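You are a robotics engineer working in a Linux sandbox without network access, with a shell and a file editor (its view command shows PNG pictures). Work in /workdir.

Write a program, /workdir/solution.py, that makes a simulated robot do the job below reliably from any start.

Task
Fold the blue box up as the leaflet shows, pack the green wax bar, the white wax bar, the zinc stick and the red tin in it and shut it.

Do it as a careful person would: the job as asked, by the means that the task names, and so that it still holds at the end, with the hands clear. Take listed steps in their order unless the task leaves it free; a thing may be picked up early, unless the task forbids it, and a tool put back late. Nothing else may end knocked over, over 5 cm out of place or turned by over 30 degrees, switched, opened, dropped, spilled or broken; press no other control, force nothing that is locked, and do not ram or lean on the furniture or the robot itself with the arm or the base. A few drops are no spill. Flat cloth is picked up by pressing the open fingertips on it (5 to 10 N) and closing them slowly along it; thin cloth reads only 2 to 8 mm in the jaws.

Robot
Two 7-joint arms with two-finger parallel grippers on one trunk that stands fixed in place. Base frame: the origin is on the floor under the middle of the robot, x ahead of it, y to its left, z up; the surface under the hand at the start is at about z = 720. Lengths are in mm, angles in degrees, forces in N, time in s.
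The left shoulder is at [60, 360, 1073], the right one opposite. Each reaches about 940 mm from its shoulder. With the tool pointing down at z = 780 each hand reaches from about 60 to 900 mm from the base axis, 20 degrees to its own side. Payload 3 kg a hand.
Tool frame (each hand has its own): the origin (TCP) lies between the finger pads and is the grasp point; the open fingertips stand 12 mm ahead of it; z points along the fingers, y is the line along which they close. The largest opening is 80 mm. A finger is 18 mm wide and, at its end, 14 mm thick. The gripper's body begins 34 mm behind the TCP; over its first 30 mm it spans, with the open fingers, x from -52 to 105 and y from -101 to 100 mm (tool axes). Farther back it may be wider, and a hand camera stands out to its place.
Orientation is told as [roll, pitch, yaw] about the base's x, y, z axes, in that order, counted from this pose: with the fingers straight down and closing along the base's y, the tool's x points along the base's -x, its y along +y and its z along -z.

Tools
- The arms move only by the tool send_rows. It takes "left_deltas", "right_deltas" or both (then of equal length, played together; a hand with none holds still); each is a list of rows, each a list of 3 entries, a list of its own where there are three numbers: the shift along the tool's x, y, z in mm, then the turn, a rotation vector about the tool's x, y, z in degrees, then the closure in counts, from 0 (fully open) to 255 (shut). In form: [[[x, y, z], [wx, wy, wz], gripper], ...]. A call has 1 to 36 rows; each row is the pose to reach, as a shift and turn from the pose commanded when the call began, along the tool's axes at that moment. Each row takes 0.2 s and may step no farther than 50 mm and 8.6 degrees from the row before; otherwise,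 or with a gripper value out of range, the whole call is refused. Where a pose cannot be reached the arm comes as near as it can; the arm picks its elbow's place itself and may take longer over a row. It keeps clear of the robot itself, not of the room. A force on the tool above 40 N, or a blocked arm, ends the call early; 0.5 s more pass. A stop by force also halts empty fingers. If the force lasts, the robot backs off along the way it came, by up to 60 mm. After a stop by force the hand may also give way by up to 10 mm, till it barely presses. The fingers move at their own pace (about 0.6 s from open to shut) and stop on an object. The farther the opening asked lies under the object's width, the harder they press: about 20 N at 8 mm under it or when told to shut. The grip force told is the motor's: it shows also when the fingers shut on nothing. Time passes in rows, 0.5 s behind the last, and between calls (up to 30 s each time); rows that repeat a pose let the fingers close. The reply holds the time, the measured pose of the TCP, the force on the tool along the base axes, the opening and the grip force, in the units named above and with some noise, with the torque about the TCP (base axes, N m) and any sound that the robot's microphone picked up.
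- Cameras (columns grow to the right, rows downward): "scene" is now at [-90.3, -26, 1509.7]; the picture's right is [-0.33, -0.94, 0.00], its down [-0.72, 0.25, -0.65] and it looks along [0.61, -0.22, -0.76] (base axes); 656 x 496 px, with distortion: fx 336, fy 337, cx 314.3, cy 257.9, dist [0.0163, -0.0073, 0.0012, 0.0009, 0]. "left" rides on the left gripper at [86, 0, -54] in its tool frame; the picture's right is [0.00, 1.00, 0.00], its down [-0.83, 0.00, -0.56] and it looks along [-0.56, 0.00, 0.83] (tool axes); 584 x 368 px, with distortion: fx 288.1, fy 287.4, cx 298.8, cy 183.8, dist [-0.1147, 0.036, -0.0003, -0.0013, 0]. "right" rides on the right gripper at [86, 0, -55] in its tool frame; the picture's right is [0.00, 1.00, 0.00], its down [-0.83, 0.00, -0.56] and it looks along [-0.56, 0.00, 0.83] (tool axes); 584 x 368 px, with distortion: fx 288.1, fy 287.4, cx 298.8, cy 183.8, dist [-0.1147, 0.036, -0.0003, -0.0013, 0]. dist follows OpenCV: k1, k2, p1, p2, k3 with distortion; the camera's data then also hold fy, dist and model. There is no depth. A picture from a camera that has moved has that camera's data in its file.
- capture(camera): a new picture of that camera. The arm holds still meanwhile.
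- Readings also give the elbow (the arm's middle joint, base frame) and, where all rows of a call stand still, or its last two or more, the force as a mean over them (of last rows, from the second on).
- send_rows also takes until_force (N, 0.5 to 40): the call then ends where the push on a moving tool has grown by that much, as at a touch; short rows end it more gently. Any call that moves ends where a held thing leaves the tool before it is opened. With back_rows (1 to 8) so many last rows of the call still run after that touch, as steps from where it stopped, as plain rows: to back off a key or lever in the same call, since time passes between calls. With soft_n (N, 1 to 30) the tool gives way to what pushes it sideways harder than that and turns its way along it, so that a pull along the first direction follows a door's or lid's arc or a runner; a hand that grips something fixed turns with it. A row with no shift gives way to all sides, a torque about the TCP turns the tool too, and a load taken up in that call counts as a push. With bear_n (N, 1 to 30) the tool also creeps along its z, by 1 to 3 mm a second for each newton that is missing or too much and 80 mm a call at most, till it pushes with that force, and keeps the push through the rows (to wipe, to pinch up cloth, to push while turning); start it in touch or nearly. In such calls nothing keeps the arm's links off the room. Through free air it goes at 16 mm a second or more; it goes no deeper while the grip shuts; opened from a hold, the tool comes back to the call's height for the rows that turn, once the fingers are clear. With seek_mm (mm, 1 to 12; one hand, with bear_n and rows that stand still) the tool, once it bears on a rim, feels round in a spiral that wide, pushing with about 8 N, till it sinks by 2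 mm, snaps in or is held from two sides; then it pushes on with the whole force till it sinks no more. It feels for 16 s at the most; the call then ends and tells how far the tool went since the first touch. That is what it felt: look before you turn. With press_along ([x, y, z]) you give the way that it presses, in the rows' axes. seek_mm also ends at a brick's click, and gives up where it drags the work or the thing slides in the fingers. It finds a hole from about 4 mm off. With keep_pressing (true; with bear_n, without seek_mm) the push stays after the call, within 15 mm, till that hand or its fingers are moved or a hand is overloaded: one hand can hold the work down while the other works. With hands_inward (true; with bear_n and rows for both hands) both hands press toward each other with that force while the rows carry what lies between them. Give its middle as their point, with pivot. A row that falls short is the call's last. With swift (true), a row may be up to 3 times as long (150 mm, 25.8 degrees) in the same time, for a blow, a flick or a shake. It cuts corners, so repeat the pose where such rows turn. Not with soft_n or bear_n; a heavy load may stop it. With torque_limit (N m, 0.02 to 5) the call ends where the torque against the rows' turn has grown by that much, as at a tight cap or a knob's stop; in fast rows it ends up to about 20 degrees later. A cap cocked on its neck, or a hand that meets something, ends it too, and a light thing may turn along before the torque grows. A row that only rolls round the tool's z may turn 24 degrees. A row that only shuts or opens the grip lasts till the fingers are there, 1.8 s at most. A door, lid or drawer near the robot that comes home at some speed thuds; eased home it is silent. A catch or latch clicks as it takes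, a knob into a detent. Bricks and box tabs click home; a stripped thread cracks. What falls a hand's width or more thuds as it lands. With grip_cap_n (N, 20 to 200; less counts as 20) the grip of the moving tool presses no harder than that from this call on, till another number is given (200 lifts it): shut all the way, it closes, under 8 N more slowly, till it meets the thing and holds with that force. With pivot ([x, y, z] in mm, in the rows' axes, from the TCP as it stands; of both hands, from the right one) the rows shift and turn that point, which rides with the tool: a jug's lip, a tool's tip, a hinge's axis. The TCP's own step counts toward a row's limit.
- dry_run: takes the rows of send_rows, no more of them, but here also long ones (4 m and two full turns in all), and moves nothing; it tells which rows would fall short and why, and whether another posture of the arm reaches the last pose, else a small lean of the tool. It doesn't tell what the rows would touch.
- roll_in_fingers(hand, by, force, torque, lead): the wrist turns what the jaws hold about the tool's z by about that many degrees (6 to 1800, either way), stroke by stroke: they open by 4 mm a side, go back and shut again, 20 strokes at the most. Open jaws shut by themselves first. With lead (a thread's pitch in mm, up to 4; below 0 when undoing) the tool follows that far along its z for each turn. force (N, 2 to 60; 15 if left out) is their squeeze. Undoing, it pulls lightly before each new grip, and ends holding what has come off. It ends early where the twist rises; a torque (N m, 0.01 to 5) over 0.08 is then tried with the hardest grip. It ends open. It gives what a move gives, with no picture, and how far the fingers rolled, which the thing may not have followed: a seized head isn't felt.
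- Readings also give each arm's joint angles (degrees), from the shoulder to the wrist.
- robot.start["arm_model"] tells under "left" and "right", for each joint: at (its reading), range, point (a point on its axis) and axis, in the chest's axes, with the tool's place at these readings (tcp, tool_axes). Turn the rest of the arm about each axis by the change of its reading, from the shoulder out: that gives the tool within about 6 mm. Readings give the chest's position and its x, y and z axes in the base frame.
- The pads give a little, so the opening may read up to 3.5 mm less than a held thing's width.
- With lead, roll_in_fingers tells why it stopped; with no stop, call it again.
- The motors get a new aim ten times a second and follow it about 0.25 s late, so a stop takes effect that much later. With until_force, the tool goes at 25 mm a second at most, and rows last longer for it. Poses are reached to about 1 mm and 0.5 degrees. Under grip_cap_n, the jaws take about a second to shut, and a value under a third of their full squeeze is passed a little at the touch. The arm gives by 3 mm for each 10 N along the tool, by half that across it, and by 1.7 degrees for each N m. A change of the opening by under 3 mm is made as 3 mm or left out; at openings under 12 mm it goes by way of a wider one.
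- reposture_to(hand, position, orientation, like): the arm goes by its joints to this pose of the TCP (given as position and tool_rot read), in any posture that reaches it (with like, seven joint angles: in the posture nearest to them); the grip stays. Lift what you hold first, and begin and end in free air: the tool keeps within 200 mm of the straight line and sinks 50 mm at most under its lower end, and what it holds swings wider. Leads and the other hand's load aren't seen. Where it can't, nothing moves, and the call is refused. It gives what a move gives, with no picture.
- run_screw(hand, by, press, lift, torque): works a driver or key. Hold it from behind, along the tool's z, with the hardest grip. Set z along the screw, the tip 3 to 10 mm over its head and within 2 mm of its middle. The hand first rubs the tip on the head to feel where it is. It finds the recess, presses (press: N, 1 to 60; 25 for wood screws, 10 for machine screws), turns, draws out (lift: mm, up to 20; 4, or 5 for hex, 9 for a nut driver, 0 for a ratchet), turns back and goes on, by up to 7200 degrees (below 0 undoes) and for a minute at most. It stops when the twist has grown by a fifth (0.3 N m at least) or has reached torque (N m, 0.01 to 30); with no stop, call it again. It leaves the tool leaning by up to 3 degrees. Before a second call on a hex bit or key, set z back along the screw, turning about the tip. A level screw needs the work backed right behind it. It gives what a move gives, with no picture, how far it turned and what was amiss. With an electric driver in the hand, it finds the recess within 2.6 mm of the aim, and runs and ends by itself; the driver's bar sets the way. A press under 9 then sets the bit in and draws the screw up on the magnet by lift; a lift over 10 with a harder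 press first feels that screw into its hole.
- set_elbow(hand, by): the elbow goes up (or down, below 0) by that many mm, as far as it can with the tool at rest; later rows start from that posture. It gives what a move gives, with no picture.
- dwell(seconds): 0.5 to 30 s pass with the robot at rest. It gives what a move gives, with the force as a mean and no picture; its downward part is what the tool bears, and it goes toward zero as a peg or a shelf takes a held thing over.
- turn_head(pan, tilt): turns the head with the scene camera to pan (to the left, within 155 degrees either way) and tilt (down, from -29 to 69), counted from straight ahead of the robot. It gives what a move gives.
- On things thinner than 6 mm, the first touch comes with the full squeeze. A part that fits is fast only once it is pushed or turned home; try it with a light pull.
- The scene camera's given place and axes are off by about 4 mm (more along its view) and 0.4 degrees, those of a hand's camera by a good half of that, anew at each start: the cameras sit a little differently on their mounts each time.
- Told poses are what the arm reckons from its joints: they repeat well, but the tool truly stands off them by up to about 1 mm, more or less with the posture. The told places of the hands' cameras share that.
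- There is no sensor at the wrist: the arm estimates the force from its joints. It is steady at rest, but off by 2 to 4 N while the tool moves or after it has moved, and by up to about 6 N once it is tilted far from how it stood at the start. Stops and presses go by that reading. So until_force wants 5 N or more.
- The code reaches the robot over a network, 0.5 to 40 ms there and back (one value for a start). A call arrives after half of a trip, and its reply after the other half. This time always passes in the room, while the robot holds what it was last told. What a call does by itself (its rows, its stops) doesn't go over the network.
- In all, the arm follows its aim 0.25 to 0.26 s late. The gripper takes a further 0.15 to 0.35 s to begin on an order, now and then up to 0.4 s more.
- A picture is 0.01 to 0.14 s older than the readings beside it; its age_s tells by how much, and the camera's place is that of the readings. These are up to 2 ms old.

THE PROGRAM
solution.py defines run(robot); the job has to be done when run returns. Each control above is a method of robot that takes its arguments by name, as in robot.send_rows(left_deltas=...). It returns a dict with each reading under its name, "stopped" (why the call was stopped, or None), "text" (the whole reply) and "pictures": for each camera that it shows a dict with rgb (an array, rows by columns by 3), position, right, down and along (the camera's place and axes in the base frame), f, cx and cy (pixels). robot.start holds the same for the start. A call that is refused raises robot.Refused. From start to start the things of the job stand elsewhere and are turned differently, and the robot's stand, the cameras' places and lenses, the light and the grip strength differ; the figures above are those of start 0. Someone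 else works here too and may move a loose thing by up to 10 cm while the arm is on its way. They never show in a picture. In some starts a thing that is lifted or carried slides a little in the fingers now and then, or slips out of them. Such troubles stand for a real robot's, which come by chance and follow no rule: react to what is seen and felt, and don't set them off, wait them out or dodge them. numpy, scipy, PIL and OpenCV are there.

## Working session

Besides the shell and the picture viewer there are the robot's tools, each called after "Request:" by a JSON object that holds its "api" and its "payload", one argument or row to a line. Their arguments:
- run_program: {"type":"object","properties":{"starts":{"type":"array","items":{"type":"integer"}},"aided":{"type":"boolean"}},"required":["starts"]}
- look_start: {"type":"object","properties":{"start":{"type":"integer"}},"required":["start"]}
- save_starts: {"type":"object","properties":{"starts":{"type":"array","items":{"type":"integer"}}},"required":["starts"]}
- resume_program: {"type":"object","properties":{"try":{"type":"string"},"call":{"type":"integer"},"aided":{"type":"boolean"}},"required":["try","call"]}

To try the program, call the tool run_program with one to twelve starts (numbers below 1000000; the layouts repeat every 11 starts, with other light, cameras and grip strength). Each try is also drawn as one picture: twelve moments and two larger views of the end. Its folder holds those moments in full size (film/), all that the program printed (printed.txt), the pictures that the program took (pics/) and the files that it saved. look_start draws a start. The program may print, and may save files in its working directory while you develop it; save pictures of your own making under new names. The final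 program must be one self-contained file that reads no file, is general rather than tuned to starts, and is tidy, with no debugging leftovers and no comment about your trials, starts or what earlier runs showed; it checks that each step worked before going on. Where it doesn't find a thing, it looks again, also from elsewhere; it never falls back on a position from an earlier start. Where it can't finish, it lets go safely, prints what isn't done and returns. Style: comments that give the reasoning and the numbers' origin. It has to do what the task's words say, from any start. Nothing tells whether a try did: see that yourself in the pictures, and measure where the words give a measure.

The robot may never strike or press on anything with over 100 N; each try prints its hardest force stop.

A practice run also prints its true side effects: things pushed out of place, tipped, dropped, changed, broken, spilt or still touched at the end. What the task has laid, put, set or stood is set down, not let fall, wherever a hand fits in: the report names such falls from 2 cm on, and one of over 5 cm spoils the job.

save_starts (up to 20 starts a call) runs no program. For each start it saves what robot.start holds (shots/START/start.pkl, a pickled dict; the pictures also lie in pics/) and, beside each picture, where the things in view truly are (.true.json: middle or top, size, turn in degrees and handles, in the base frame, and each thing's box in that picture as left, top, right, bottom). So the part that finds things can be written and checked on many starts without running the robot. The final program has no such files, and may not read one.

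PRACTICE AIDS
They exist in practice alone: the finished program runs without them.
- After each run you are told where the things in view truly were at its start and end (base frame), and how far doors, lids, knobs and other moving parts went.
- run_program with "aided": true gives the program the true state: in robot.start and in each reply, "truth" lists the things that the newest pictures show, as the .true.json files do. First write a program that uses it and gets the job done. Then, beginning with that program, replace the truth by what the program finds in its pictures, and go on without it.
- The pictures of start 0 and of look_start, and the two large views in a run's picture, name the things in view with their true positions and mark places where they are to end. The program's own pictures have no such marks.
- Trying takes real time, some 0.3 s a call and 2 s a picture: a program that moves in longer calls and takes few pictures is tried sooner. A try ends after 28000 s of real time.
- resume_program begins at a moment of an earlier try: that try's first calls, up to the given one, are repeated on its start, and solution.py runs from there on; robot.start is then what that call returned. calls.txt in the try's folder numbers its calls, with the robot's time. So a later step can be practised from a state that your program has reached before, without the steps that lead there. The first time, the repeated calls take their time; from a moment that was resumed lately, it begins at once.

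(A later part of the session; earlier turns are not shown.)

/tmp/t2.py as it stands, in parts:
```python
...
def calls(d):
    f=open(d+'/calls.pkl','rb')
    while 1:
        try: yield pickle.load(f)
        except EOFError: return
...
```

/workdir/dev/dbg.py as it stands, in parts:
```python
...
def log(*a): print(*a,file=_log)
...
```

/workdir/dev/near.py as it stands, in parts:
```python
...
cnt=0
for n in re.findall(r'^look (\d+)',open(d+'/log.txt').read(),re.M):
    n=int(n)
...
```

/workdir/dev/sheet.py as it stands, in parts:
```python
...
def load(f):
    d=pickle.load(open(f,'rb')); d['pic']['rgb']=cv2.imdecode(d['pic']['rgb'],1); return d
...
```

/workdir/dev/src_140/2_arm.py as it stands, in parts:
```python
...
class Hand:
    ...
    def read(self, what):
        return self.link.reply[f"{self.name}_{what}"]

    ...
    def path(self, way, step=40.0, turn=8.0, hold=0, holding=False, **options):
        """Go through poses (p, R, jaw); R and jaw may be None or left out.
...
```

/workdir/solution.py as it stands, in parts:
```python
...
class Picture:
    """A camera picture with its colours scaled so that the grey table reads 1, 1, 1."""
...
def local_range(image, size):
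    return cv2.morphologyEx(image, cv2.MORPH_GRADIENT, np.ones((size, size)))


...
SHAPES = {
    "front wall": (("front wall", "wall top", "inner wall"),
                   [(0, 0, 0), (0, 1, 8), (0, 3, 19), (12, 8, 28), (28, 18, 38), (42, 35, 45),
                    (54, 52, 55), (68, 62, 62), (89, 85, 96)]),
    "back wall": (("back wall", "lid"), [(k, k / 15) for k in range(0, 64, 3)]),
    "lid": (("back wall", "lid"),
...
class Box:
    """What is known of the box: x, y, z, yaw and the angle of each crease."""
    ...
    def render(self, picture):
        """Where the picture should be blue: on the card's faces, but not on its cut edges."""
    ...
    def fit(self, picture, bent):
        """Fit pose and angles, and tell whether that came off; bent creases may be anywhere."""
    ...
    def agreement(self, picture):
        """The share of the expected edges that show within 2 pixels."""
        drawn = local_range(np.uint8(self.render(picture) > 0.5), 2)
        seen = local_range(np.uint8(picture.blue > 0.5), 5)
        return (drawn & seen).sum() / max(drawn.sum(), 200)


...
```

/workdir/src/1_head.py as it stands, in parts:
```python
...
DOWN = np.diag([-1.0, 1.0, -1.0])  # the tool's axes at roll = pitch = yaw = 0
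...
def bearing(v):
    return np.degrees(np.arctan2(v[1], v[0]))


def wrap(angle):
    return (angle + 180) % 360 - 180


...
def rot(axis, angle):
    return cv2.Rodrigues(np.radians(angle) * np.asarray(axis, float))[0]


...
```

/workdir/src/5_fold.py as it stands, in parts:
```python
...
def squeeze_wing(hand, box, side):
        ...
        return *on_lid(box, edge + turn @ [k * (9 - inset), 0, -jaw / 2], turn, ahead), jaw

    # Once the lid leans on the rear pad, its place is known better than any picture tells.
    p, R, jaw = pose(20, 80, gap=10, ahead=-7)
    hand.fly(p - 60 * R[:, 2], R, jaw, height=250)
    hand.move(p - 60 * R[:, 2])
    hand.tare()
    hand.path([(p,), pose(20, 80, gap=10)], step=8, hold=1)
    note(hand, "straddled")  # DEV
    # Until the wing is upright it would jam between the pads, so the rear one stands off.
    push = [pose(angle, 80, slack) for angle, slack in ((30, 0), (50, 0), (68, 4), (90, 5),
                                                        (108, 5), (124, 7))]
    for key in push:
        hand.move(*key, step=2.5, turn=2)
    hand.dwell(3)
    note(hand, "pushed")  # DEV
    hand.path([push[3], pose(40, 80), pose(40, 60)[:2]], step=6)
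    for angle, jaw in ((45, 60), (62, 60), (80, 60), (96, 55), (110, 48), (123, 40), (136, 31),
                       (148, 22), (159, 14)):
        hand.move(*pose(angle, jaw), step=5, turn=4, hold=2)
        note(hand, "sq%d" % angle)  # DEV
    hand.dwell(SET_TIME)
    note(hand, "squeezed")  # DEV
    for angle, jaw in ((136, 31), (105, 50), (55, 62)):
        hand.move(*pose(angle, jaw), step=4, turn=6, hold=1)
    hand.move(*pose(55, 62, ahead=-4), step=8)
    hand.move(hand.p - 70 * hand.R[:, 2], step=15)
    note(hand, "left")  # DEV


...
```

```bash
cd /workdir && cat dev/tr.py dev/sq.py; python3 dev/tr.py 141_start280 459 484; python3 dev/sq.py 141_start280 461 483;  python3 dev/sq.py 141_start279 486 512
```

```text
"""tr.py RUN from to : per call, box pose, hands and forces"""
import sys,glob,pickle,numpy as np
np.set_printoptions(precision=0,suppress=True,linewidth=200)
d=glob.glob('runs/%s*'%sys.argv[1])[0]; f=open(d+'/calls.pkl','rb'); a,b=map(int,sys.argv[2:4])
while 1:
    try: n,k,kw,r=pickle.load(f)
    except EOFError: break
    if not a<=n<=b or 'time' not in r: continue
    T={t['name'].replace('blue box ',''):t for t in r.get('truth') or []}; B=T.get('blue box')
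    print(n,k[:4],'t%.0f'%r['time'],B and '[%.0f %.0f %.0f %.0f t%.0f]'%(*B['centre'],B['yaw'],B.get('tilt',0)),' '.join('%s%.0f'%(s,T[m]['now']) for s,m in(('B','back wall'),('L','lid'),('f','lid flap'),('l','left lid wing'),('r','right lid wing')) if m in T),
      *(h[0]+' %.0f %.0f %.0f F %.0f %.0f %.0f'%(*r[h+'_position'],*r[h+'_contact_force']) for h in('left','right')),'w%.0f'%r['right_gripper_width'])
"""sq.py RUN from to : finger tip centres in the true lid frame"""
import sys,glob,pickle,numpy as np
sys.path.insert(0,'dev'); from final_126 import *
d=glob.glob('runs/%s*'%sys.argv[1])[0]; f=open(d+'/calls.pkl','rb'); a,b=map(int,sys.argv[2:4]); A={}
while 1:
    try: n,k,kw,r=pickle.load(f)
    except EOFError: break
    T={t['name'].replace('blue box ',''):t for t in r.get('truth') or []}; A.update(T)
    if not a<=n<=b or 'time' not in r: continue
    B=A['blue box']; ax=rot(Z,B['yaw']); w=A['back wall']['now']; l=A['lid']['now']
    o=np.array([*B['centre'][:2],721.5])+69*ax[:,1]+39*(ax@rot(X,w))[:,1]; L=ax@rot(X,w+l)
    R=L.T@Rotation.from_euler('xyz',r['right_tool_rot'],degrees=True).as_matrix()@DOWN; p=L.T@(np.array(r['right_position'])-o); j=r['right_gripper_width']
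    s=np.sign(p[0]); W=A['right lid wing' if s>0 else 'left lid wing']['now']; M=np.array([s,1,1])
    cA=(p+R@[-9*s,-j/2,12])*M; cB=(p+R@[-9*s,j/2,12])*M; e=np.array([cos(W),0,sin(W)]); nn=np.array([sin(W),0,-cos(W)]); q=cB-[87,0,0]
    print(n,'B%.1f L%.1f%s W%.0f'%(w,l,'' if 'lid' in T else '?',W),'A %.0f %.0f %.1f'%tuple(cA),'| B r%.1f off%.1f s%.0f'%(q@e,q@nn-1.5,cB[1]),'psi%.0f w%.1f g%.1f'%(bearing([R[2,1],s*R[0,1]]),j,r['right_gripper_force']),'tilt',B.get('tilt',0),'hold %.0f'%r['left_contact_force'][2])
459 send t874 [555 -225 721 -173 t0] B44 l 553 -213 736 F -2 3 30 r 581 -442 970 F 1 1 -1 w80
460 repo t877 [555 -225 721 -173 t0] B44 l 553 -213 736 F -2 3 30 r 480 -470 971 F 0 -0 -1 w80
461 send t879 [555 -225 721 -173 t0] B44 l 553 -213 736 F -1 3 29 r 480 -470 861 F 1 1 1 w80
462 send t882 [555 -225 721 -173 t0] B53 f59 r40 l 553 -213 736 F -2 3 30 r 483 -395 850 F 1 1 0 w80
463 send t884 [555 -225 721 -173 t0] B53 f59 r40 l 553 -213 736 F -2 3 31 r 494 -392 852 F 0 0 -0 w80
464 send t885 [555 -225 721 -173 t0] B53 f59 r40 l 553 -213 736 F -2 3 30 r 498 -387 853 F -1 -0 0 w80
465 send t886 [555 -225 721 -173 t0] B52 L3 f59 r56 l 553 -213 736 F -2 3 30 r 503 -385 854 F -2 -1 -0 w80
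466 send t888 [556 -225 721 -172 t0] L6 f59 r70 l 554 -214 736 F 1 1 29 r 511 -383 854 F -6 0 -0 w80
467 send t889 [558 -225 721 -171 t0] L9 f59 r79 l 555 -214 736 F 4 -1 27 r 521 -383 854 F -9 -0 3 w80
468 send t891 [559 -224 721 -170 t0] L9 f59 r93 l 556 -214 736 F 6 -3 26 r 531 -383 852 F -6 1 2 w80
469 dwel t894 [559 -224 721 -170 t0] L9 f59 r93 l 556 -214 736 F 6 -2 26 r 531 -383 852 F -5 1 2 w80
470 send t897 [558 -224 721 -170 t0] B52 r52 l 556 -214 736 F 5 -2 27 r 485 -389 851 F 1 1 0 w80
471 send t898 [558 -224 721 -170 t0] B54 r52 l 556 -214 736 F 5 -2 26 r 486 -388 851 F 1 0 0 w60
472 send t899 [558 -224 721 -170 t0] B54 f59 r52 l 556 -214 736 F 5 -2 26 r 490 -384 853 F 1 -1 0 w60
473 send t900 [558 -224 721 -170 t0] B54 f59 r52 l 556 -214 736 F 5 -2 26 r 498 -382 853 F -2 -1 0 w60
474 send t902 [558 -224 721 -170 t0] B53 f59 r57 l 556 -214 736 F 5 -2 26 r 500 -381 854 F -4 -1 -1 w56
475 send t904 [563 -221 721 -168 t0] B53 f59 r55 l 556 -214 736 F 1 0 1 r 503 -381 854 F 2 2 0 w46
476 send t906 [562 -221 721 -168 t0] B53 f59 r52 l 556 -214 736 F 6 -3 27 r 503 -381 854 F 2 2 -0 w48
477 send t907 [562 -221 721 -168 t0] B53 f59 r52 l 556 -214 736 F 6 -3 27 r 503 -380 854 F 1 1 0 w48
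478 send t908 [562 -221 721 -168 t0] B48 f59 r55 l 556 -214 736 F 7 -3 27 r 501 -379 852 F -4 2 2 w42
479 send t910 [562 -221 721 -168 t0] B40 f59 r67 l 556 -214 736 F 6 -2 28 r 502 -378 850 F 0 3 5 w39
480 send t911 [562 -221 721 -168 t0] B38 f59 r74 l 556 -214 736 F 7 -4 26 r 502 -378 847 F -4 0 3 w34
481 send t913 [562 -221 721 -168 t0] B45 f59 r86 l 555 -214 736 F 5 -2 28 r 504 -380 846 F 3 -4 7 w31
482 dwel t920 [562 -221 721 -168 t0] B44 f59 r86 l 555 -214 736 F 5 -1 28 r 503 -380 846 F 0 -3 7 w31
483 send t924 [563 -221 721 -167 t0] B37 r60 l 556 -214 736 F 7 -4 28 r 500 -376 848 F -6 4 -1 w36
484 send t925 [563 -221 721 -167 t0] B48 r52 l 556 -214 736 F 6 -3 29 r 502 -380 854 F 2 1 -1 w50
461 B44.5 L2.6? W40 A 62 173 -22.9 | B r36.0 off36.3 s159 psi77 w80.0 g0.0 tilt 0 hold 29
462 B53.4 L2.6? W40 A 49 115 -0.7 | B r39.4 off12.5 s99 psi79 w80.0 g0.1 tilt 0 hold 30
463 B53.3 L2.6? W40 A 38 116 -0.4 | B r33.7 off0.7 s100 psi75 w80.0 g0.0 tilt 0 hold 31
464 B53.3 L2.6? W40 A 35 114 -0.6 | B r33.9 off-9.7 s99 psi69 w80.0 g0.1 tilt 0 hold 30
465 B52.1 L3.0 W56 A 30 114 -1.6 | B r36.4 off-12.2 s99 psi61 w80.0 g0.0 tilt 0 hold 30
466 B52.1 L5.6 W70 A 26 113 -7.5 | B r35.3 off-9.1 s100 psi57 w80.0 g0.4 tilt 0 hold 29
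467 B52.1 L8.8 W79 A 21 112 -14.6 | B r29.4 off-7.7 s101 psi56 w80.0 g0.1 tilt 0 hold 27
468 B52.1 L9.0 W93 A 15 112 -17.2 | B r27.4 off-6.4 s100 psi56 w80.0 g0.5 tilt 0 hold 26
469 B52.1 L8.9 W93 A 15 112 -16.6 | B r27.8 off-6.3 s100 psi56 w80.0 g0.3 tilt 0 hold 26
470 B52.1 L8.9? W52 A 59 111 -12.1 | B r45.4 off15.7 s97 psi62 w80.0 g0.0 tilt 0 hold 27
471 B53.6 L8.9? W52 A 67 108 -11.2 | B r34.1 off11.2 s99 psi59 w60.0 g0.1 tilt 0 hold 26
472 B53.8 L8.9? W52 A 63 108 -11.4 | B r33.5 off2.5 s100 psi54 w60.0 g0.5 tilt 0 hold 26
473 B53.5 L8.9? W52 A 56 107 -11.3 | B r30.2 off-7.0 s100 psi50 w60.0 g0.1 tilt 0 hold 26
474 B52.6 L8.9? W57 A 56 109 -9.9 | B r28.4 off-11.9 s100 psi44 w55.5 g2.4 tilt 0 hold 26
475 B52.8 L8.9? W55 A 67 111 -9.6 | B r26.2 off-11.4 s101 psi36 w46.5 g0.7 tilt 0 hold 1
476 B53.1 L8.9? W52 A 66 111 -10.5 | B r25.4 off-12.9 s101 psi36 w47.5 g0.1 tilt 0 hold 27
477 B53.4 L8.9? W52 A 65 110 -10.6 | B r24.8 off-13.5 s101 psi36 w47.5 g0.4 tilt 0 hold 27
478 B47.5 L8.9? W55 A 70 111 4.4 | B r33.9 off-22.1 s98 psi29 w42.5 g12.9 tilt 0 hold 27
479 B39.6 L8.9? W67 A 72 108 23.9 | B r50.9 off-26.4 s92 psi21 w38.8 g41.3 tilt 0 hold 28
480 B38.2 L8.9? W74 A 74 105 24.0 | B r51.8 off-23.5 s93 psi11 w34.5 g41.9 tilt 0 hold 26
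481 B45.0 L8.9? W86 A 76 104 2.6 | B r32.7 off-16.5 s102 psi-4 w31.2 g36.7 tilt 0 hold 28
482 B43.8 L8.9? W86 A 77 103 5.6 | B r35.7 off-16.0 s101 psi-4 w31.2 g37.0 tilt 0 hold 28
483 B36.6 L8.9? W60 A 77 103 33.5 | B r55.4 off-32.2 s86 psi21 w36.0 g26.3 tilt 0 hold 28
486 B44.3 L4.4? W40 A 62 173 -25.7 | B r33.9 off38.3 s159 psi77 w79.9 g0.1 tilt 0 hold 28
487 B52.1 L4.4? W40 A 49 117 0.0 | B r39.6 off11.9 s100 psi79 w79.9 g0.3 tilt 0 hold 29
488 B52.1 L4.4? W40 A 38 116 0.3 | B r33.7 off-0.2 s100 psi75 w79.9 g0.0 tilt 0 hold 29
489 B52.1 L4.4? W44 A 34 116 0.4 | B r34.3 off-8.5 s100 psi69 w79.9 g0.9 tilt 0 hold 28
490 B50.7 L5.6 W59 A 30 116 -2.2 | B r36.2 off-10.1 s101 psi61 w79.9 g0.6 tilt 0 hold 27
491 B49.2 L7.0 W74 A 24 114 -0.6 | B r41.2 off-9.7 s99 psi57 w79.9 g0.1 tilt 0 hold 27
492 B46.4 L10.7 W85 A 16 114 -1.0 | B r41.4 off-10.1 s100 psi57 w79.9 g0.0 tilt 0 hold 25
493 B46.0 L10.3 W100 A 10 114 -1.1 | B r42.0 off-5.2 s98 psi58 w79.9 g0.3 tilt 0 hold 25
494 B46.0 L10.3 W100 A 10 114 -1.7 | B r41.2 off-5.2 s98 psi58 w79.9 g0.6 tilt 0 hold 25
495 B50.7 L10.3? W56 A 56 111 -9.2 | B r44.1 off14.6 s97 psi62 w79.9 g0.1 tilt 0 hold 23
496 B52.5 L10.3? W56 A 63 109 -9.3 | B r32.3 off10.2 s100 psi60 w59.9 g0.1 tilt 0 hold 25
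497 B52.5 L10.3? W56 A 59 109 -9.6 | B r32.0 off0.7 s101 psi54 w59.9 g0.3 tilt 0 hold 25
498 B52.2 L10.3? W55 A 52 108 -9.2 | B r29.7 off-9.1 s101 psi50 w59.9 g0.1 tilt 0 hold 25
499 B49.3 L10.3? W66 A 53 110 -2.5 | B r34.7 off-12.3 s100 psi45 w55.3 g6.5 tilt 0 hold 25
500 B51.0 L10.3? W75 A 59 112 -6.9 | B r30.7 off-8.9 s101 psi37 w49.4 g1.7 tilt 0 hold 2
501 B51.4 L10.3? W74 A 63 112 -6.6 | B r30.1 off-7.4 s101 psi36 w47.0 g2.3 tilt 0 hold 26
502 B51.3 L10.3? W74 A 63 112 -6.7 | B r30.0 off-7.5 s101 psi36 w47.0 g2.8 tilt 0 hold 26
503 B51.8 L10.3? W59 A 78 113 -9.9 | B r25.9 off-6.5 s103 psi28 w40.5 g1.1 tilt 0 hold 1
504 B51.4 L10.3? W53 A 78 113 -8.5 | B r25.6 off-9.9 s103 psi28 w39.8 g0.3 tilt 0 hold 25
505 B51.2 L10.3? W54 A 77 112 -7.8 | B r25.7 off-11.5 s101 psi27 w40.0 g2.0 tilt 0 hold 24
506 B41.8 L10.3? W59 A 80 110 16.6 | B r42.4 off-22.8 s96 psi19 w35.3 g30.7 tilt 0 hold 24
507 B39.3 L10.3? W63 A 84 105 19.5 | B r43.6 off-22.7 s95 psi8 w30.9 g35.0 tilt 0 hold 24
508 B46.3 L10.3? W45 A 99 102 7.3 | B r22.5 off-9.5 s101 psi-6 w14.3 g0.1 tilt 0 hold 3
509 B46.6 L10.3? W46 A 99 102 7.3 | B r22.9 off-8.6 s101 psi-6 w14.3 g0.1 tilt 0 hold 26
510 B46.4 L10.3? W50 A 97 100 8.3 | B r22.4 off-9.6 s100 psi-9 w14.3 g0.1 tilt 0 hold 26
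511 B46.4 L10.3? W50 A 97 100 8.3 | B r22.4 off-9.5 s100 psi-9 w14.3 g0.3 tilt 0 hold 27
512 B48.2 L10.3? W54 A 93 110 2.7 | B r33.3 off-9.6 s100 psi14 w31.4 g0.4 tilt 0 hold 27
```

```bash
cd /workdir && cat > dev/hf.py <<'E'
"""holder's pose change against the box's true one, in each squeeze"""
import sys,glob,pickle,re,numpy as np
sys.path.insert(0,'dev'); from final_126 import *
for d in sorted(glob.glob('runs/%s*'%sys.argv[1])):
    L=open(d+'/log.txt').read(); C={}; f=open(d+'/calls.pkl','rb'); A={}
    while 1:
        try: n,k,kw,r=pickle.load(f)
        except EOFError: break
        if 'time' in r:
            A.update({t['name'].replace('blue box ',''):t for t in r.get('truth') or []}); C[n]=(r,dict(A))
    for a,b,c in zip(*[map(int,re.findall(r'%s (\d+) r'%w,L)) for w in('straddled','pushed','squeezed')]):
        out=''
        def st(n):
            r,T=C[n]; B=T['blue box']; R=Rotation.from_euler('xyz',r['left_tool_rot'],degrees=True).as_matrix()@DOWN
            return np.array(B['centre'],float),B['yaw'],np.array(r['left_position'])+12*R[:,2],R,T
        o0,y0,p0,R0,_=st(a); q=o0+rot(Z,y0)@[0,165,0]; ex=rot(Z,y0)[:,0]
        s='right lid wing' if (np.array(C[a][0]['right_position'])-o0)@ex>0 else 'left lid wing'
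        for n in(b-3,b,c):
            o,y,p,R,T=st(n); dy=wrap(bearing(R[:,1])-bearing(R0[:,1]))
            out+=' | yaw %.1f/%.1f lid dx %.1f/%.1f W%.0f'%(dy,y-y0,(p+rot(Z,dy)@(q-p0)-q)@ex,(o+rot(Z,y)@[0,165,0]-q)@ex,T[s]['now'])
        print(d[-3:],s[0],out,'grip',' '.join('%.0f'%C[n][0]['right_gripper_force'] for n in range(b+2,c)))
E
python3 dev/hf.py 141
```

```text
276 r  | yaw 0.1/0.0 lid dx -0.4/0.0 W80 | yaw 1.1/1.0 lid dx -4.9/-4.8 W106 | yaw 0.6/2.0 lid dx -3.1/-7.9 W158 grip 0 0 1 5 2 1 2 1 2 3 3 3 3 3 2 2 3
276 l  | yaw 0.0/0.0 lid dx 0.1/0.0 W87 | yaw -0.4/0.0 lid dx 1.8/0.1 W115 | yaw -0.5/-2.0 lid dx 1.6/7.7 W158 grip 0 0 0 1 1 0 5 2 2 1 2 2 3
277 r  | yaw 0.1/0.0 lid dx -0.4/-1.0 W83 | yaw 1.0/1.0 lid dx -4.2/-4.6 W110 | yaw 0.6/0.0 lid dx -2.7/-1.7 W160 grip 0 0 2 1 1 1 1 2 2
277 l  | yaw -0.3/0.0 lid dx 1.2/1.0 W76 | yaw -1.1/-1.0 lid dx 4.9/5.3 W103 | yaw -0.6/-3.0 lid dx 3.1/13.2 W151 grip 0 0 0 6 2 1 2 2 1 2 4 4 3
278 r  | yaw 0.4/0.0 lid dx -1.5/-1.0 W74 | yaw 1.2/1.0 lid dx -4.9/-4.8 W106 | yaw 0.6/3.0 lid dx -2.7/-13.2 W152 grip 0 0 2 3 1 1 1 1 0 1 4
278 l  | yaw -0.2/0.0 lid dx 0.9/0.3 W82 | yaw -1.0/-1.0 lid dx 4.1/4.1 W112 | yaw -0.7/-1.0 lid dx 3.1/4.1 W160 grip 0 0 1 1 1 1 1 2 2
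279 r  | yaw 0.5/1.0 lid dx -2.3/-3.6 W74 | yaw 1.3/2.0 lid dx -6.5/-8.7 W100 | yaw 0.6/11.0 lid dx -4.9/-44.6 W50 grip 0 0 0 6 2 2 3 1 0 2 31 35 0 0 0
279 r  | yaw 0.4/1.0 lid dx -1.9/-3.8 W73 | yaw 1.3/2.0 lid dx -6.3/-8.7 W103 | yaw 0.5/7.0 lid dx -3.4/-36.1 W84 grip 0 0 0 16 2 2 5 2 2 3 0 0 0 0 0
279 r  | yaw 0.2/0.0 lid dx -0.9/0.0 W76 | yaw 0.9/1.0 lid dx -3.8/-3.8 W109 | yaw 0.6/1.0 lid dx -2.7/-3.8 W160 grip 0 0 1 0 3 1 2 2 2
279 l  | yaw -0.1/0.0 lid dx 0.5/0.0 W78 | yaw -1.1/-1.0 lid dx 4.3/3.8 W108 | yaw -0.5/0.0 lid dx 2.1/2.1 W160 grip 0 0 1 2 5 2 1 2 2 2 3
280 r  | yaw 0.4/1.0 lid dx -1.6/-3.9 W70 | yaw 1.4/3.0 lid dx -7.0/-12.7 W93 | yaw 0.2/5.0 lid dx -2.3/-21.8 W86 grip 0 0 0 2 1 0 0 13 41 42 37
280 r  | yaw 0.4/1.0 lid dx -1.6/-2.7 W71 | yaw 1.2/2.0 lid dx -5.4/-7.5 W104 | yaw 0.5/3.0 lid dx -2.9/-13.6 W150 grip 0 1 1 8 2 2 2 0 1 2 2 3 2
280 l  | yaw -0.3/0.0 lid dx 0.9/0.2 W80 | yaw -1.0/-1.0 lid dx 4.0/4.2 W110 | yaw -0.7/0.0 lid dx 1.9/2.9 W158 grip 0 0 1 1 1 1 1 2 2 2 2
280 l  | yaw 0.0/0.0 lid dx -0.0/0.0 W86 | yaw 0.0/0.0 lid dx 0.1/0.0 W118 | yaw 0.0/0.0 lid dx 0.2/0.0 W160 grip 0 0 0 1 1 1 1 2 2
281 r  | yaw 0.0/0.0 lid dx -0.1/0.0 W86 | yaw 0.1/0.0 lid dx -0.5/0.0 W118 | yaw 0.1/0.0 lid dx -0.5/0.0 W160 grip 0 0 1 1 4 1 1 2 3
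281 r  | yaw 0.0/0.0 lid dx -0.1/0.0 W82 | yaw 0.0/0.0 lid dx -0.1/-1.0 W116 | yaw 0.0/0.0 lid dx -0.1/-1.2 W163 grip 0 0 0 0 0 1 1 2 2
281 l  | yaw -0.1/0.0 lid dx 0.3/0.2 W86 | yaw -0.2/0.0 lid dx 0.7/0.2 W118 | yaw -0.5/-3.0 lid dx 1.7/3.7 W163 grip 0 0 0 1 0 1 2 3 1 1 2 2 2 3 2 2 2
282 r  | yaw 0.0/0.0 lid dx -0.0/0.0 W83 | yaw 0.1/0.0 lid dx -0.5/0.0 W115 | yaw 0.1/0.0 lid dx -0.5/-0.2 W161 grip 1 0 1 1 1 1 2 2 3
282 l  | yaw -0.1/0.0 lid dx 0.4/0.0 W88 | yaw -0.2/0.0 lid dx 0.9/0.0 W120 | yaw -0.2/0.0 lid dx 0.9/0.0 W161 grip 0 0 1 1 1 2 2 2 2
283 r  | yaw 0.0/1.0 lid dx -0.1/-2.9 W79 | yaw 1.2/2.0 lid dx -5.2/-7.7 W104 | yaw 0.7/5.0 lid dx -3.8/-22.1 W135 grip 0 0 2 7 1 1 1 0 1 1 6
283 r  | yaw 0.0/0.0 lid dx 0.0/0.0 W82 | yaw 0.1/0.0 lid dx -0.5/-1.0 W115 | yaw 0.1/0.0 lid dx -0.5/-1.0 W162 grip 0 0 0 1 0 1 1 2 2
284 r  | yaw 0.1/0.0 lid dx -0.4/0.0 W78 | yaw 1.3/2.0 lid dx -5.4/-7.7 W105 | yaw 0.5/3.0 lid dx -2.8/-11.0 W156 grip 0 0 1 10 2 2 1 1 1 1 2
284 l  | yaw 0.0/0.0 lid dx 0.0/1.0 W86 | yaw -0.5/-1.0 lid dx 2.1/4.1 W115 | yaw -0.4/-1.0 lid dx 1.8/4.1 W162 grip 0 0 1 0 1 1 1 2 2
285 r  | yaw 0.0/0.0 lid dx 0.0/-1.0 W83 | yaw 0.1/0.0 lid dx -0.5/-1.0 W116 | yaw 0.0/0.0 lid dx -0.3/-1.0 W160 grip 0 0 2 1 1 1 2 2 3
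```

```bash
cd /workdir; grep -rn -l "keep_pressing" dev | head; grep -n "" runs/141_start280/calls.txt | sed -n '474,478p' | cut -c1-200; python3 - <<'E'
import pickle
f=open('/workdir/runs/141_start280/calls.pkl','rb')
while 1:
    try: n,k,kw,r=pickle.load(f)
    except EOFError: break
    if n in (475,476): print(n,k,{a:b for a,b in kw.items() if 'deltas' not in a},r['text'][:900])
E
grep -h "out of reach" runs/141_start283/log.txt runs/141_start277/log.txt | cut -c1-200 | head -4; grep -h "MISHAP" runs/141_start283/log.txt runs/141_start277/log.txt | sort | uniq -c; grep -B8 -A8 "MISHAP the right arm" runs/141_start277/log.txt | cut -c1-200
```

```text
474:474 901.8 s send_rows
475:475 903.6 s send_rows
476:476 905.7 s send_rows
477:477 906.6 s send_rows
478:478 908.1 s send_rows
475 send_rows {} time: 903.6
left_position: [555.8, -213.6, 736.2]
left_tool_rot: [0.1, -5.8, -81.2]
left_contact_force: [1.0, 0.3, 1.3]
left_torque: [-0.06, 0.16, 0.1]
left_gripper_width: 79.8
left_gripper_force: 0.1
left_joint angles: [46.4, 63.2, 3.3, 70.8, 0.3, 41.1, -33.7]
left_elbow: [277.1, 125.8, 1142.0]
right_position: [503.1, -381.3, 854.0]
right_tool_rot: [13.8, -37.9, 39.3]
right_contact_force: [1.5, 1.5, 0.2]
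right_torque: [0.02, -0.01, 0.15]
right_gripper_width: 46.5
right_gripper_force: 0.7
right_joint angles: [-79.7, 22.3, 68.8, 149.5, 59.3, 20.8, -114.3]
right_elbow: [162.2, -490.9, 1354.1]
right joints allow a turn about the tool's z of: [240.0, -190.0]
chest position: [0.2, -0.1, 1073.1]
chest axes: [[1.0, 0.0, -0.0001], [0.0, 1.0, 0.0], [0.0001, 0.0, 1.0]]
head pan, tilt: [-14.3, 48.2]
stopped in row 3 (right hand): the held thing left the tool; the commanded pose is now the measured 
476 send_rows {} time: 905.7
left_position: [555.6, -213.8, 735.7]
left_tool_rot: [0.1, -5.9, -81.8]
left_contact_force: [6.0, -2.6, 27.3]
left_torque: [0.14, 0.34, 0.52]
left_gripper_width: 79.8
left_gripper_force: 0.1
left_joint angles: [46.1, 63.4, 3.6, 70.7, 0.1, 41.0, -34.3]
left_elbow: [278.1, 126.0, 1141.1]
right_position: [502.7, -380.9, 854.1]
right_tool_rot: [13.7, -37.9, 39.4]
right_contact_force: [1.7, 1.8, -0.1]
right_torque: [0.01, -0.01, 0.15]
right_gripper_width: 47.5
right_gripper_force: 0.1
right_joint angles: [-79.7, 22.3, 68.8, 149.5, 59.3, 20.8, -114.3]
right_elbow: [162.2, -490.9, 1354.1]
left joints allow a turn about the tool's z of: [190.0, -170.0]
chest position: [-0.3, -0.0, 1073.1]
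chest axes: [[1.0, 0.0, 0.0004], [0.0, 1.0, -0.0001], [-0.0004, 0.0001, 1.0]]
head pan, tilt: [-14.3, 48.2]
   ! 564 right out of reach, approached as far as the arm can: row 6 (row 6: the arm is stretched; short by 12.0 mm and 4.0 degrees)
   ! 581 right out of reach, approached as far as the arm can: row 6 (row 6: the arm is stretched; short by 12.0 mm and 4.0 degrees)
   ! 598 right out of reach, approached as far as the arm can: row 6 (row 6: the arm is stretched; short by 13.0 mm and 4.0 degrees)
   ! 616 right out of reach, approached as far as the arm can: row 6 (row 6: the arm is stretched; short by 16.0 mm and 5.0 degrees)
      1 MISHAP the jaws did not get the green wax bar | take < carry
      6 MISHAP the right arm falls short | fly < pinch_and_turn < start_wing < wing < settle_and_act
      1 MISHAP the right arm falls short | lower_to < take < carry
grip 38.1 0.0
MISHAP the jaws did not get the green wax bar | take < carry
look 601 a0.95 | 
green 603 0.80 UPSET 1.99 1.49 1.21 0.94 0.47 [75. 48. 24.] (732.0, 0) (-264 -205)
green 605 0.82 UPSET 1.99 1.56 1.43 0.79 0.30 [75. 48. 24.] (732.0, 0) (-267 -205)
== the green wax bar packed t1149
carry green wax bar  [75. 48. 24.] 0 48.0 22 [ 570.8 -185.6  723. ]
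   ! 609 right out of reach, approached as far as the arm can: row 7 (row 7: the arm is stretched; short by 6.0 mm and 0.0 degrees)
MISHAP the right arm falls short | lower_to < take < carry
look 614 a0.95 | 
green 616 0.82 UPSET 2.00 1.57 1.28 0.79 0.12 [75. 48. 24.] (732.0, 0) (-266 -204)
== the green wax bar packed t1167
carry green wax bar awkward [75. 48. 24.] 0 48.0 22 [654.  11. 720.]
grip 46.9 17.7
set green wax bar short 0.5 46.9
look 630 a0.93 | 
green 632 0.80 UPSET 2.46 1.83 1.39 0.79 0.55 [75. 48. 24.] (732.0, 0) (-164 -185)
```

```bash
cd /workdir && cat > dev/t_shape.py <<'E'
import sys,os,pickle,glob,re; sys.path.insert(0,'/workdir'); os.chdir('/tmp')
import solution as S, numpy as np, cv2
from multiprocessing import Pool
cv2.setNumThreads(1)
cases=[(281,470,'lid flap'),(281,521,'right lid wing'),(281,561,'right lid wing'),(281,676,'left lid wing'),(280,575,'left lid wing'),(280,494,'right lid wing'),(283,418,'lid flap'),(283,441,'lid flap'),(276,585,'right lid wing'),(276,499,'lid flap'),(282,550,'lid flap'),(284,576,'left lid wing'),(277,447,'lid flap'),(279,674,'left lid wing'),(277,473,'right lid wing'),(285,539,'left lid wing')]
V={'old':S.SHAPES['back wall'],'new':(("back wall","lid"),[*((k,0) for k in range(0,45,3)),*((45,k) for k in range(0,25,2))])}
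def one(a):
    (s,c,name),v=a
    S.SHAPES['back wall']=V[v]
    d=pickle.load(open(f'/workdir/runs/141_start{s}/d{c}_hand.pkl','rb')); d['pic']['rgb']=cv2.imdecode(d['pic']['rgb'],1); P=S.Picture(d['pic'],d['bias'])
    b=S.Box(); b.state=dict(d['state']); ok=b.fit(P,['back wall',name]); T=d['truth']
    if v=='new':
        im=cv2.resize(d['pic']['rgb'][...,::-1],None,fx=1,fy=1); im[S.local_range(np.uint8(b.render(P)>.5),2)>0]=(0,0,255); cv2.imwrite(f'/tmp/s_{s}_{c}.png',im)
    return f"{s} {c} {v} {b.agreement(P):.2f} dxy {b['x']-T['blue box']['centre'][0]:.1f} {b['y']-T['blue box']['centre'][1]:.1f} "+' '.join(f"{k}{b[n]:.0f}/{T[n]['now'] if n in T else -99:.0f}" for k,n in zip('BLflr',('back wall','lid','lid flap','left lid wing','right lid wing')))
with Pool(2) as p:
    r=p.map(one,[(c,v) for c in cases for v in V]); print('\n'.join(a+'  ||  '+b[8:] for a,b in zip(r[::2],r[1::2])))
I=[cv2.imread(f'/tmp/s_{s}_{c}.png') for s,c,_ in (cases[0],cases[2],cases[6],cases[8],cases[10],cases[15])]
cv2.imwrite('/tmp/o.png',np.vstack([np.hstack(I[i:i+2]) for i in(0,2,4)]))
E
time python3 dev/t_shape.py
```

```text
281 470 old 0.66 dxy 1.0 0.3 B54/45 L4/13 f105/28 l0/0 r0/0  ||  new 0.97 dxy 0.7 0.2 B43/45 L16/13 f28/28 l0/0 r0/0
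281 521 old 0.75 dxy 0.5 0.9 B49/45 L3/9 f64/58 l0/0 r30/41  ||  new 0.96 dxy -0.1 -0.5 B46/45 L8/9 f57/58 l0/0 r38/41
281 561 old 0.65 dxy -1.1 1.9 B52/45 L4/13 f70/58 l0/0 r78/75  ||  new 0.95 dxy -0.9 1.3 B41/45 L18/13 f57/58 l0/0 r75/75
281 676 old 0.81 dxy 0.3 1.6 B53/46 L4/13 f66/58 l105/97 r99/97  ||  new 0.97 dxy 0.2 0.9 B40/46 L20/13 f56/58 l98/97 r96/97
280 575 old 0.83 dxy -0.5 0.1 B49/45 L3/8 f65/59 l29/40 r91/88  ||  new 0.99 dxy -0.6 0.2 B44/45 L10/8 f57/59 l41/40 r90/88
280 494 old 0.92 dxy -0.1 -2.4 B53/45 L3/11 f57/59 l0/0 r54/52  ||  new 0.99 dxy -0.6 -0.7 B44/45 L13/11 f57/59 l0/0 r53/52
283 418 old 0.94 dxy 1.5 -1.7 B46/44 L3/6 f43/59 l0/0 r0/0  ||  new 0.94 dxy 1.2 -0.6 B45/44 L4/6 f58/59 l0/0 r0/0
283 441 old 0.87 dxy 0.7 1.2 B42/40 L3/6 f61/60 l0/0 r0/0  ||  new 0.90 dxy 2.2 -1.0 B45/40 L2/6 f58/60 l0/0 r0/0
276 585 old 0.80 dxy 0.4 -0.1 B47/45 L3/5 f53/59 l0/0 r99/94  ||  new 0.92 dxy 0.4 -0.2 B46/45 L4/5 f57/59 l0/0 r99/94
276 499 old 0.82 dxy 0.6 0.6 B46/44 L3/4 f59/59 l0/0 r0/0  ||  new 0.86 dxy 0.7 0.0 B45/44 L4/4 f57/59 l0/0 r0/0
282 550 old 0.81 dxy 0.3 0.0 B45/44 L3/5 f65/59 l0/0 r0/0  ||  new 0.97 dxy 0.2 0.9 B45/44 L4/5 f58/59 l0/0 r0/0
284 576 old 0.84 dxy -1.1 0.2 B46/44 L3/4 f59/58 l37/40 r97/93  ||  new 0.96 dxy -0.6 -1.1 B46/44 L4/4 f55/58 l39/40 r97/93
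277 447 old 0.88 dxy 1.8 1.3 B43/44 L3/3 f59/59 l0/0 r0/0  ||  new 0.90 dxy 2.0 1.0 B45/44 L0/3 f59/59 l0/0 r0/0
279 674 old 0.98 dxy 0.3 0.6 B47/45 L3/6 f58/58 l34/40 r96/94  ||  new 0.99 dxy 0.3 0.0 B45/45 L6/6 f57/58 l40/40 r96/94
277 473 old 0.97 dxy 1.9 0.7 B44/45 L3/1 f56/59 l0/0 r42/40  ||  new 0.96 dxy 1.9 1.0 B45/45 L0/1 f58/59 l0/0 r42/40
285 539 old 0.70 dxy 1.5 -0.7 B49/44 L3/8 f47/59 l-7/0 r97/95  ||  new 0.96 dxy 0.5 -0.3 B44/44 L10/8 f55/59 l-1/0 r97/95
real	0m14.512s
user	0m26.439s
sys	0m1.311s
```

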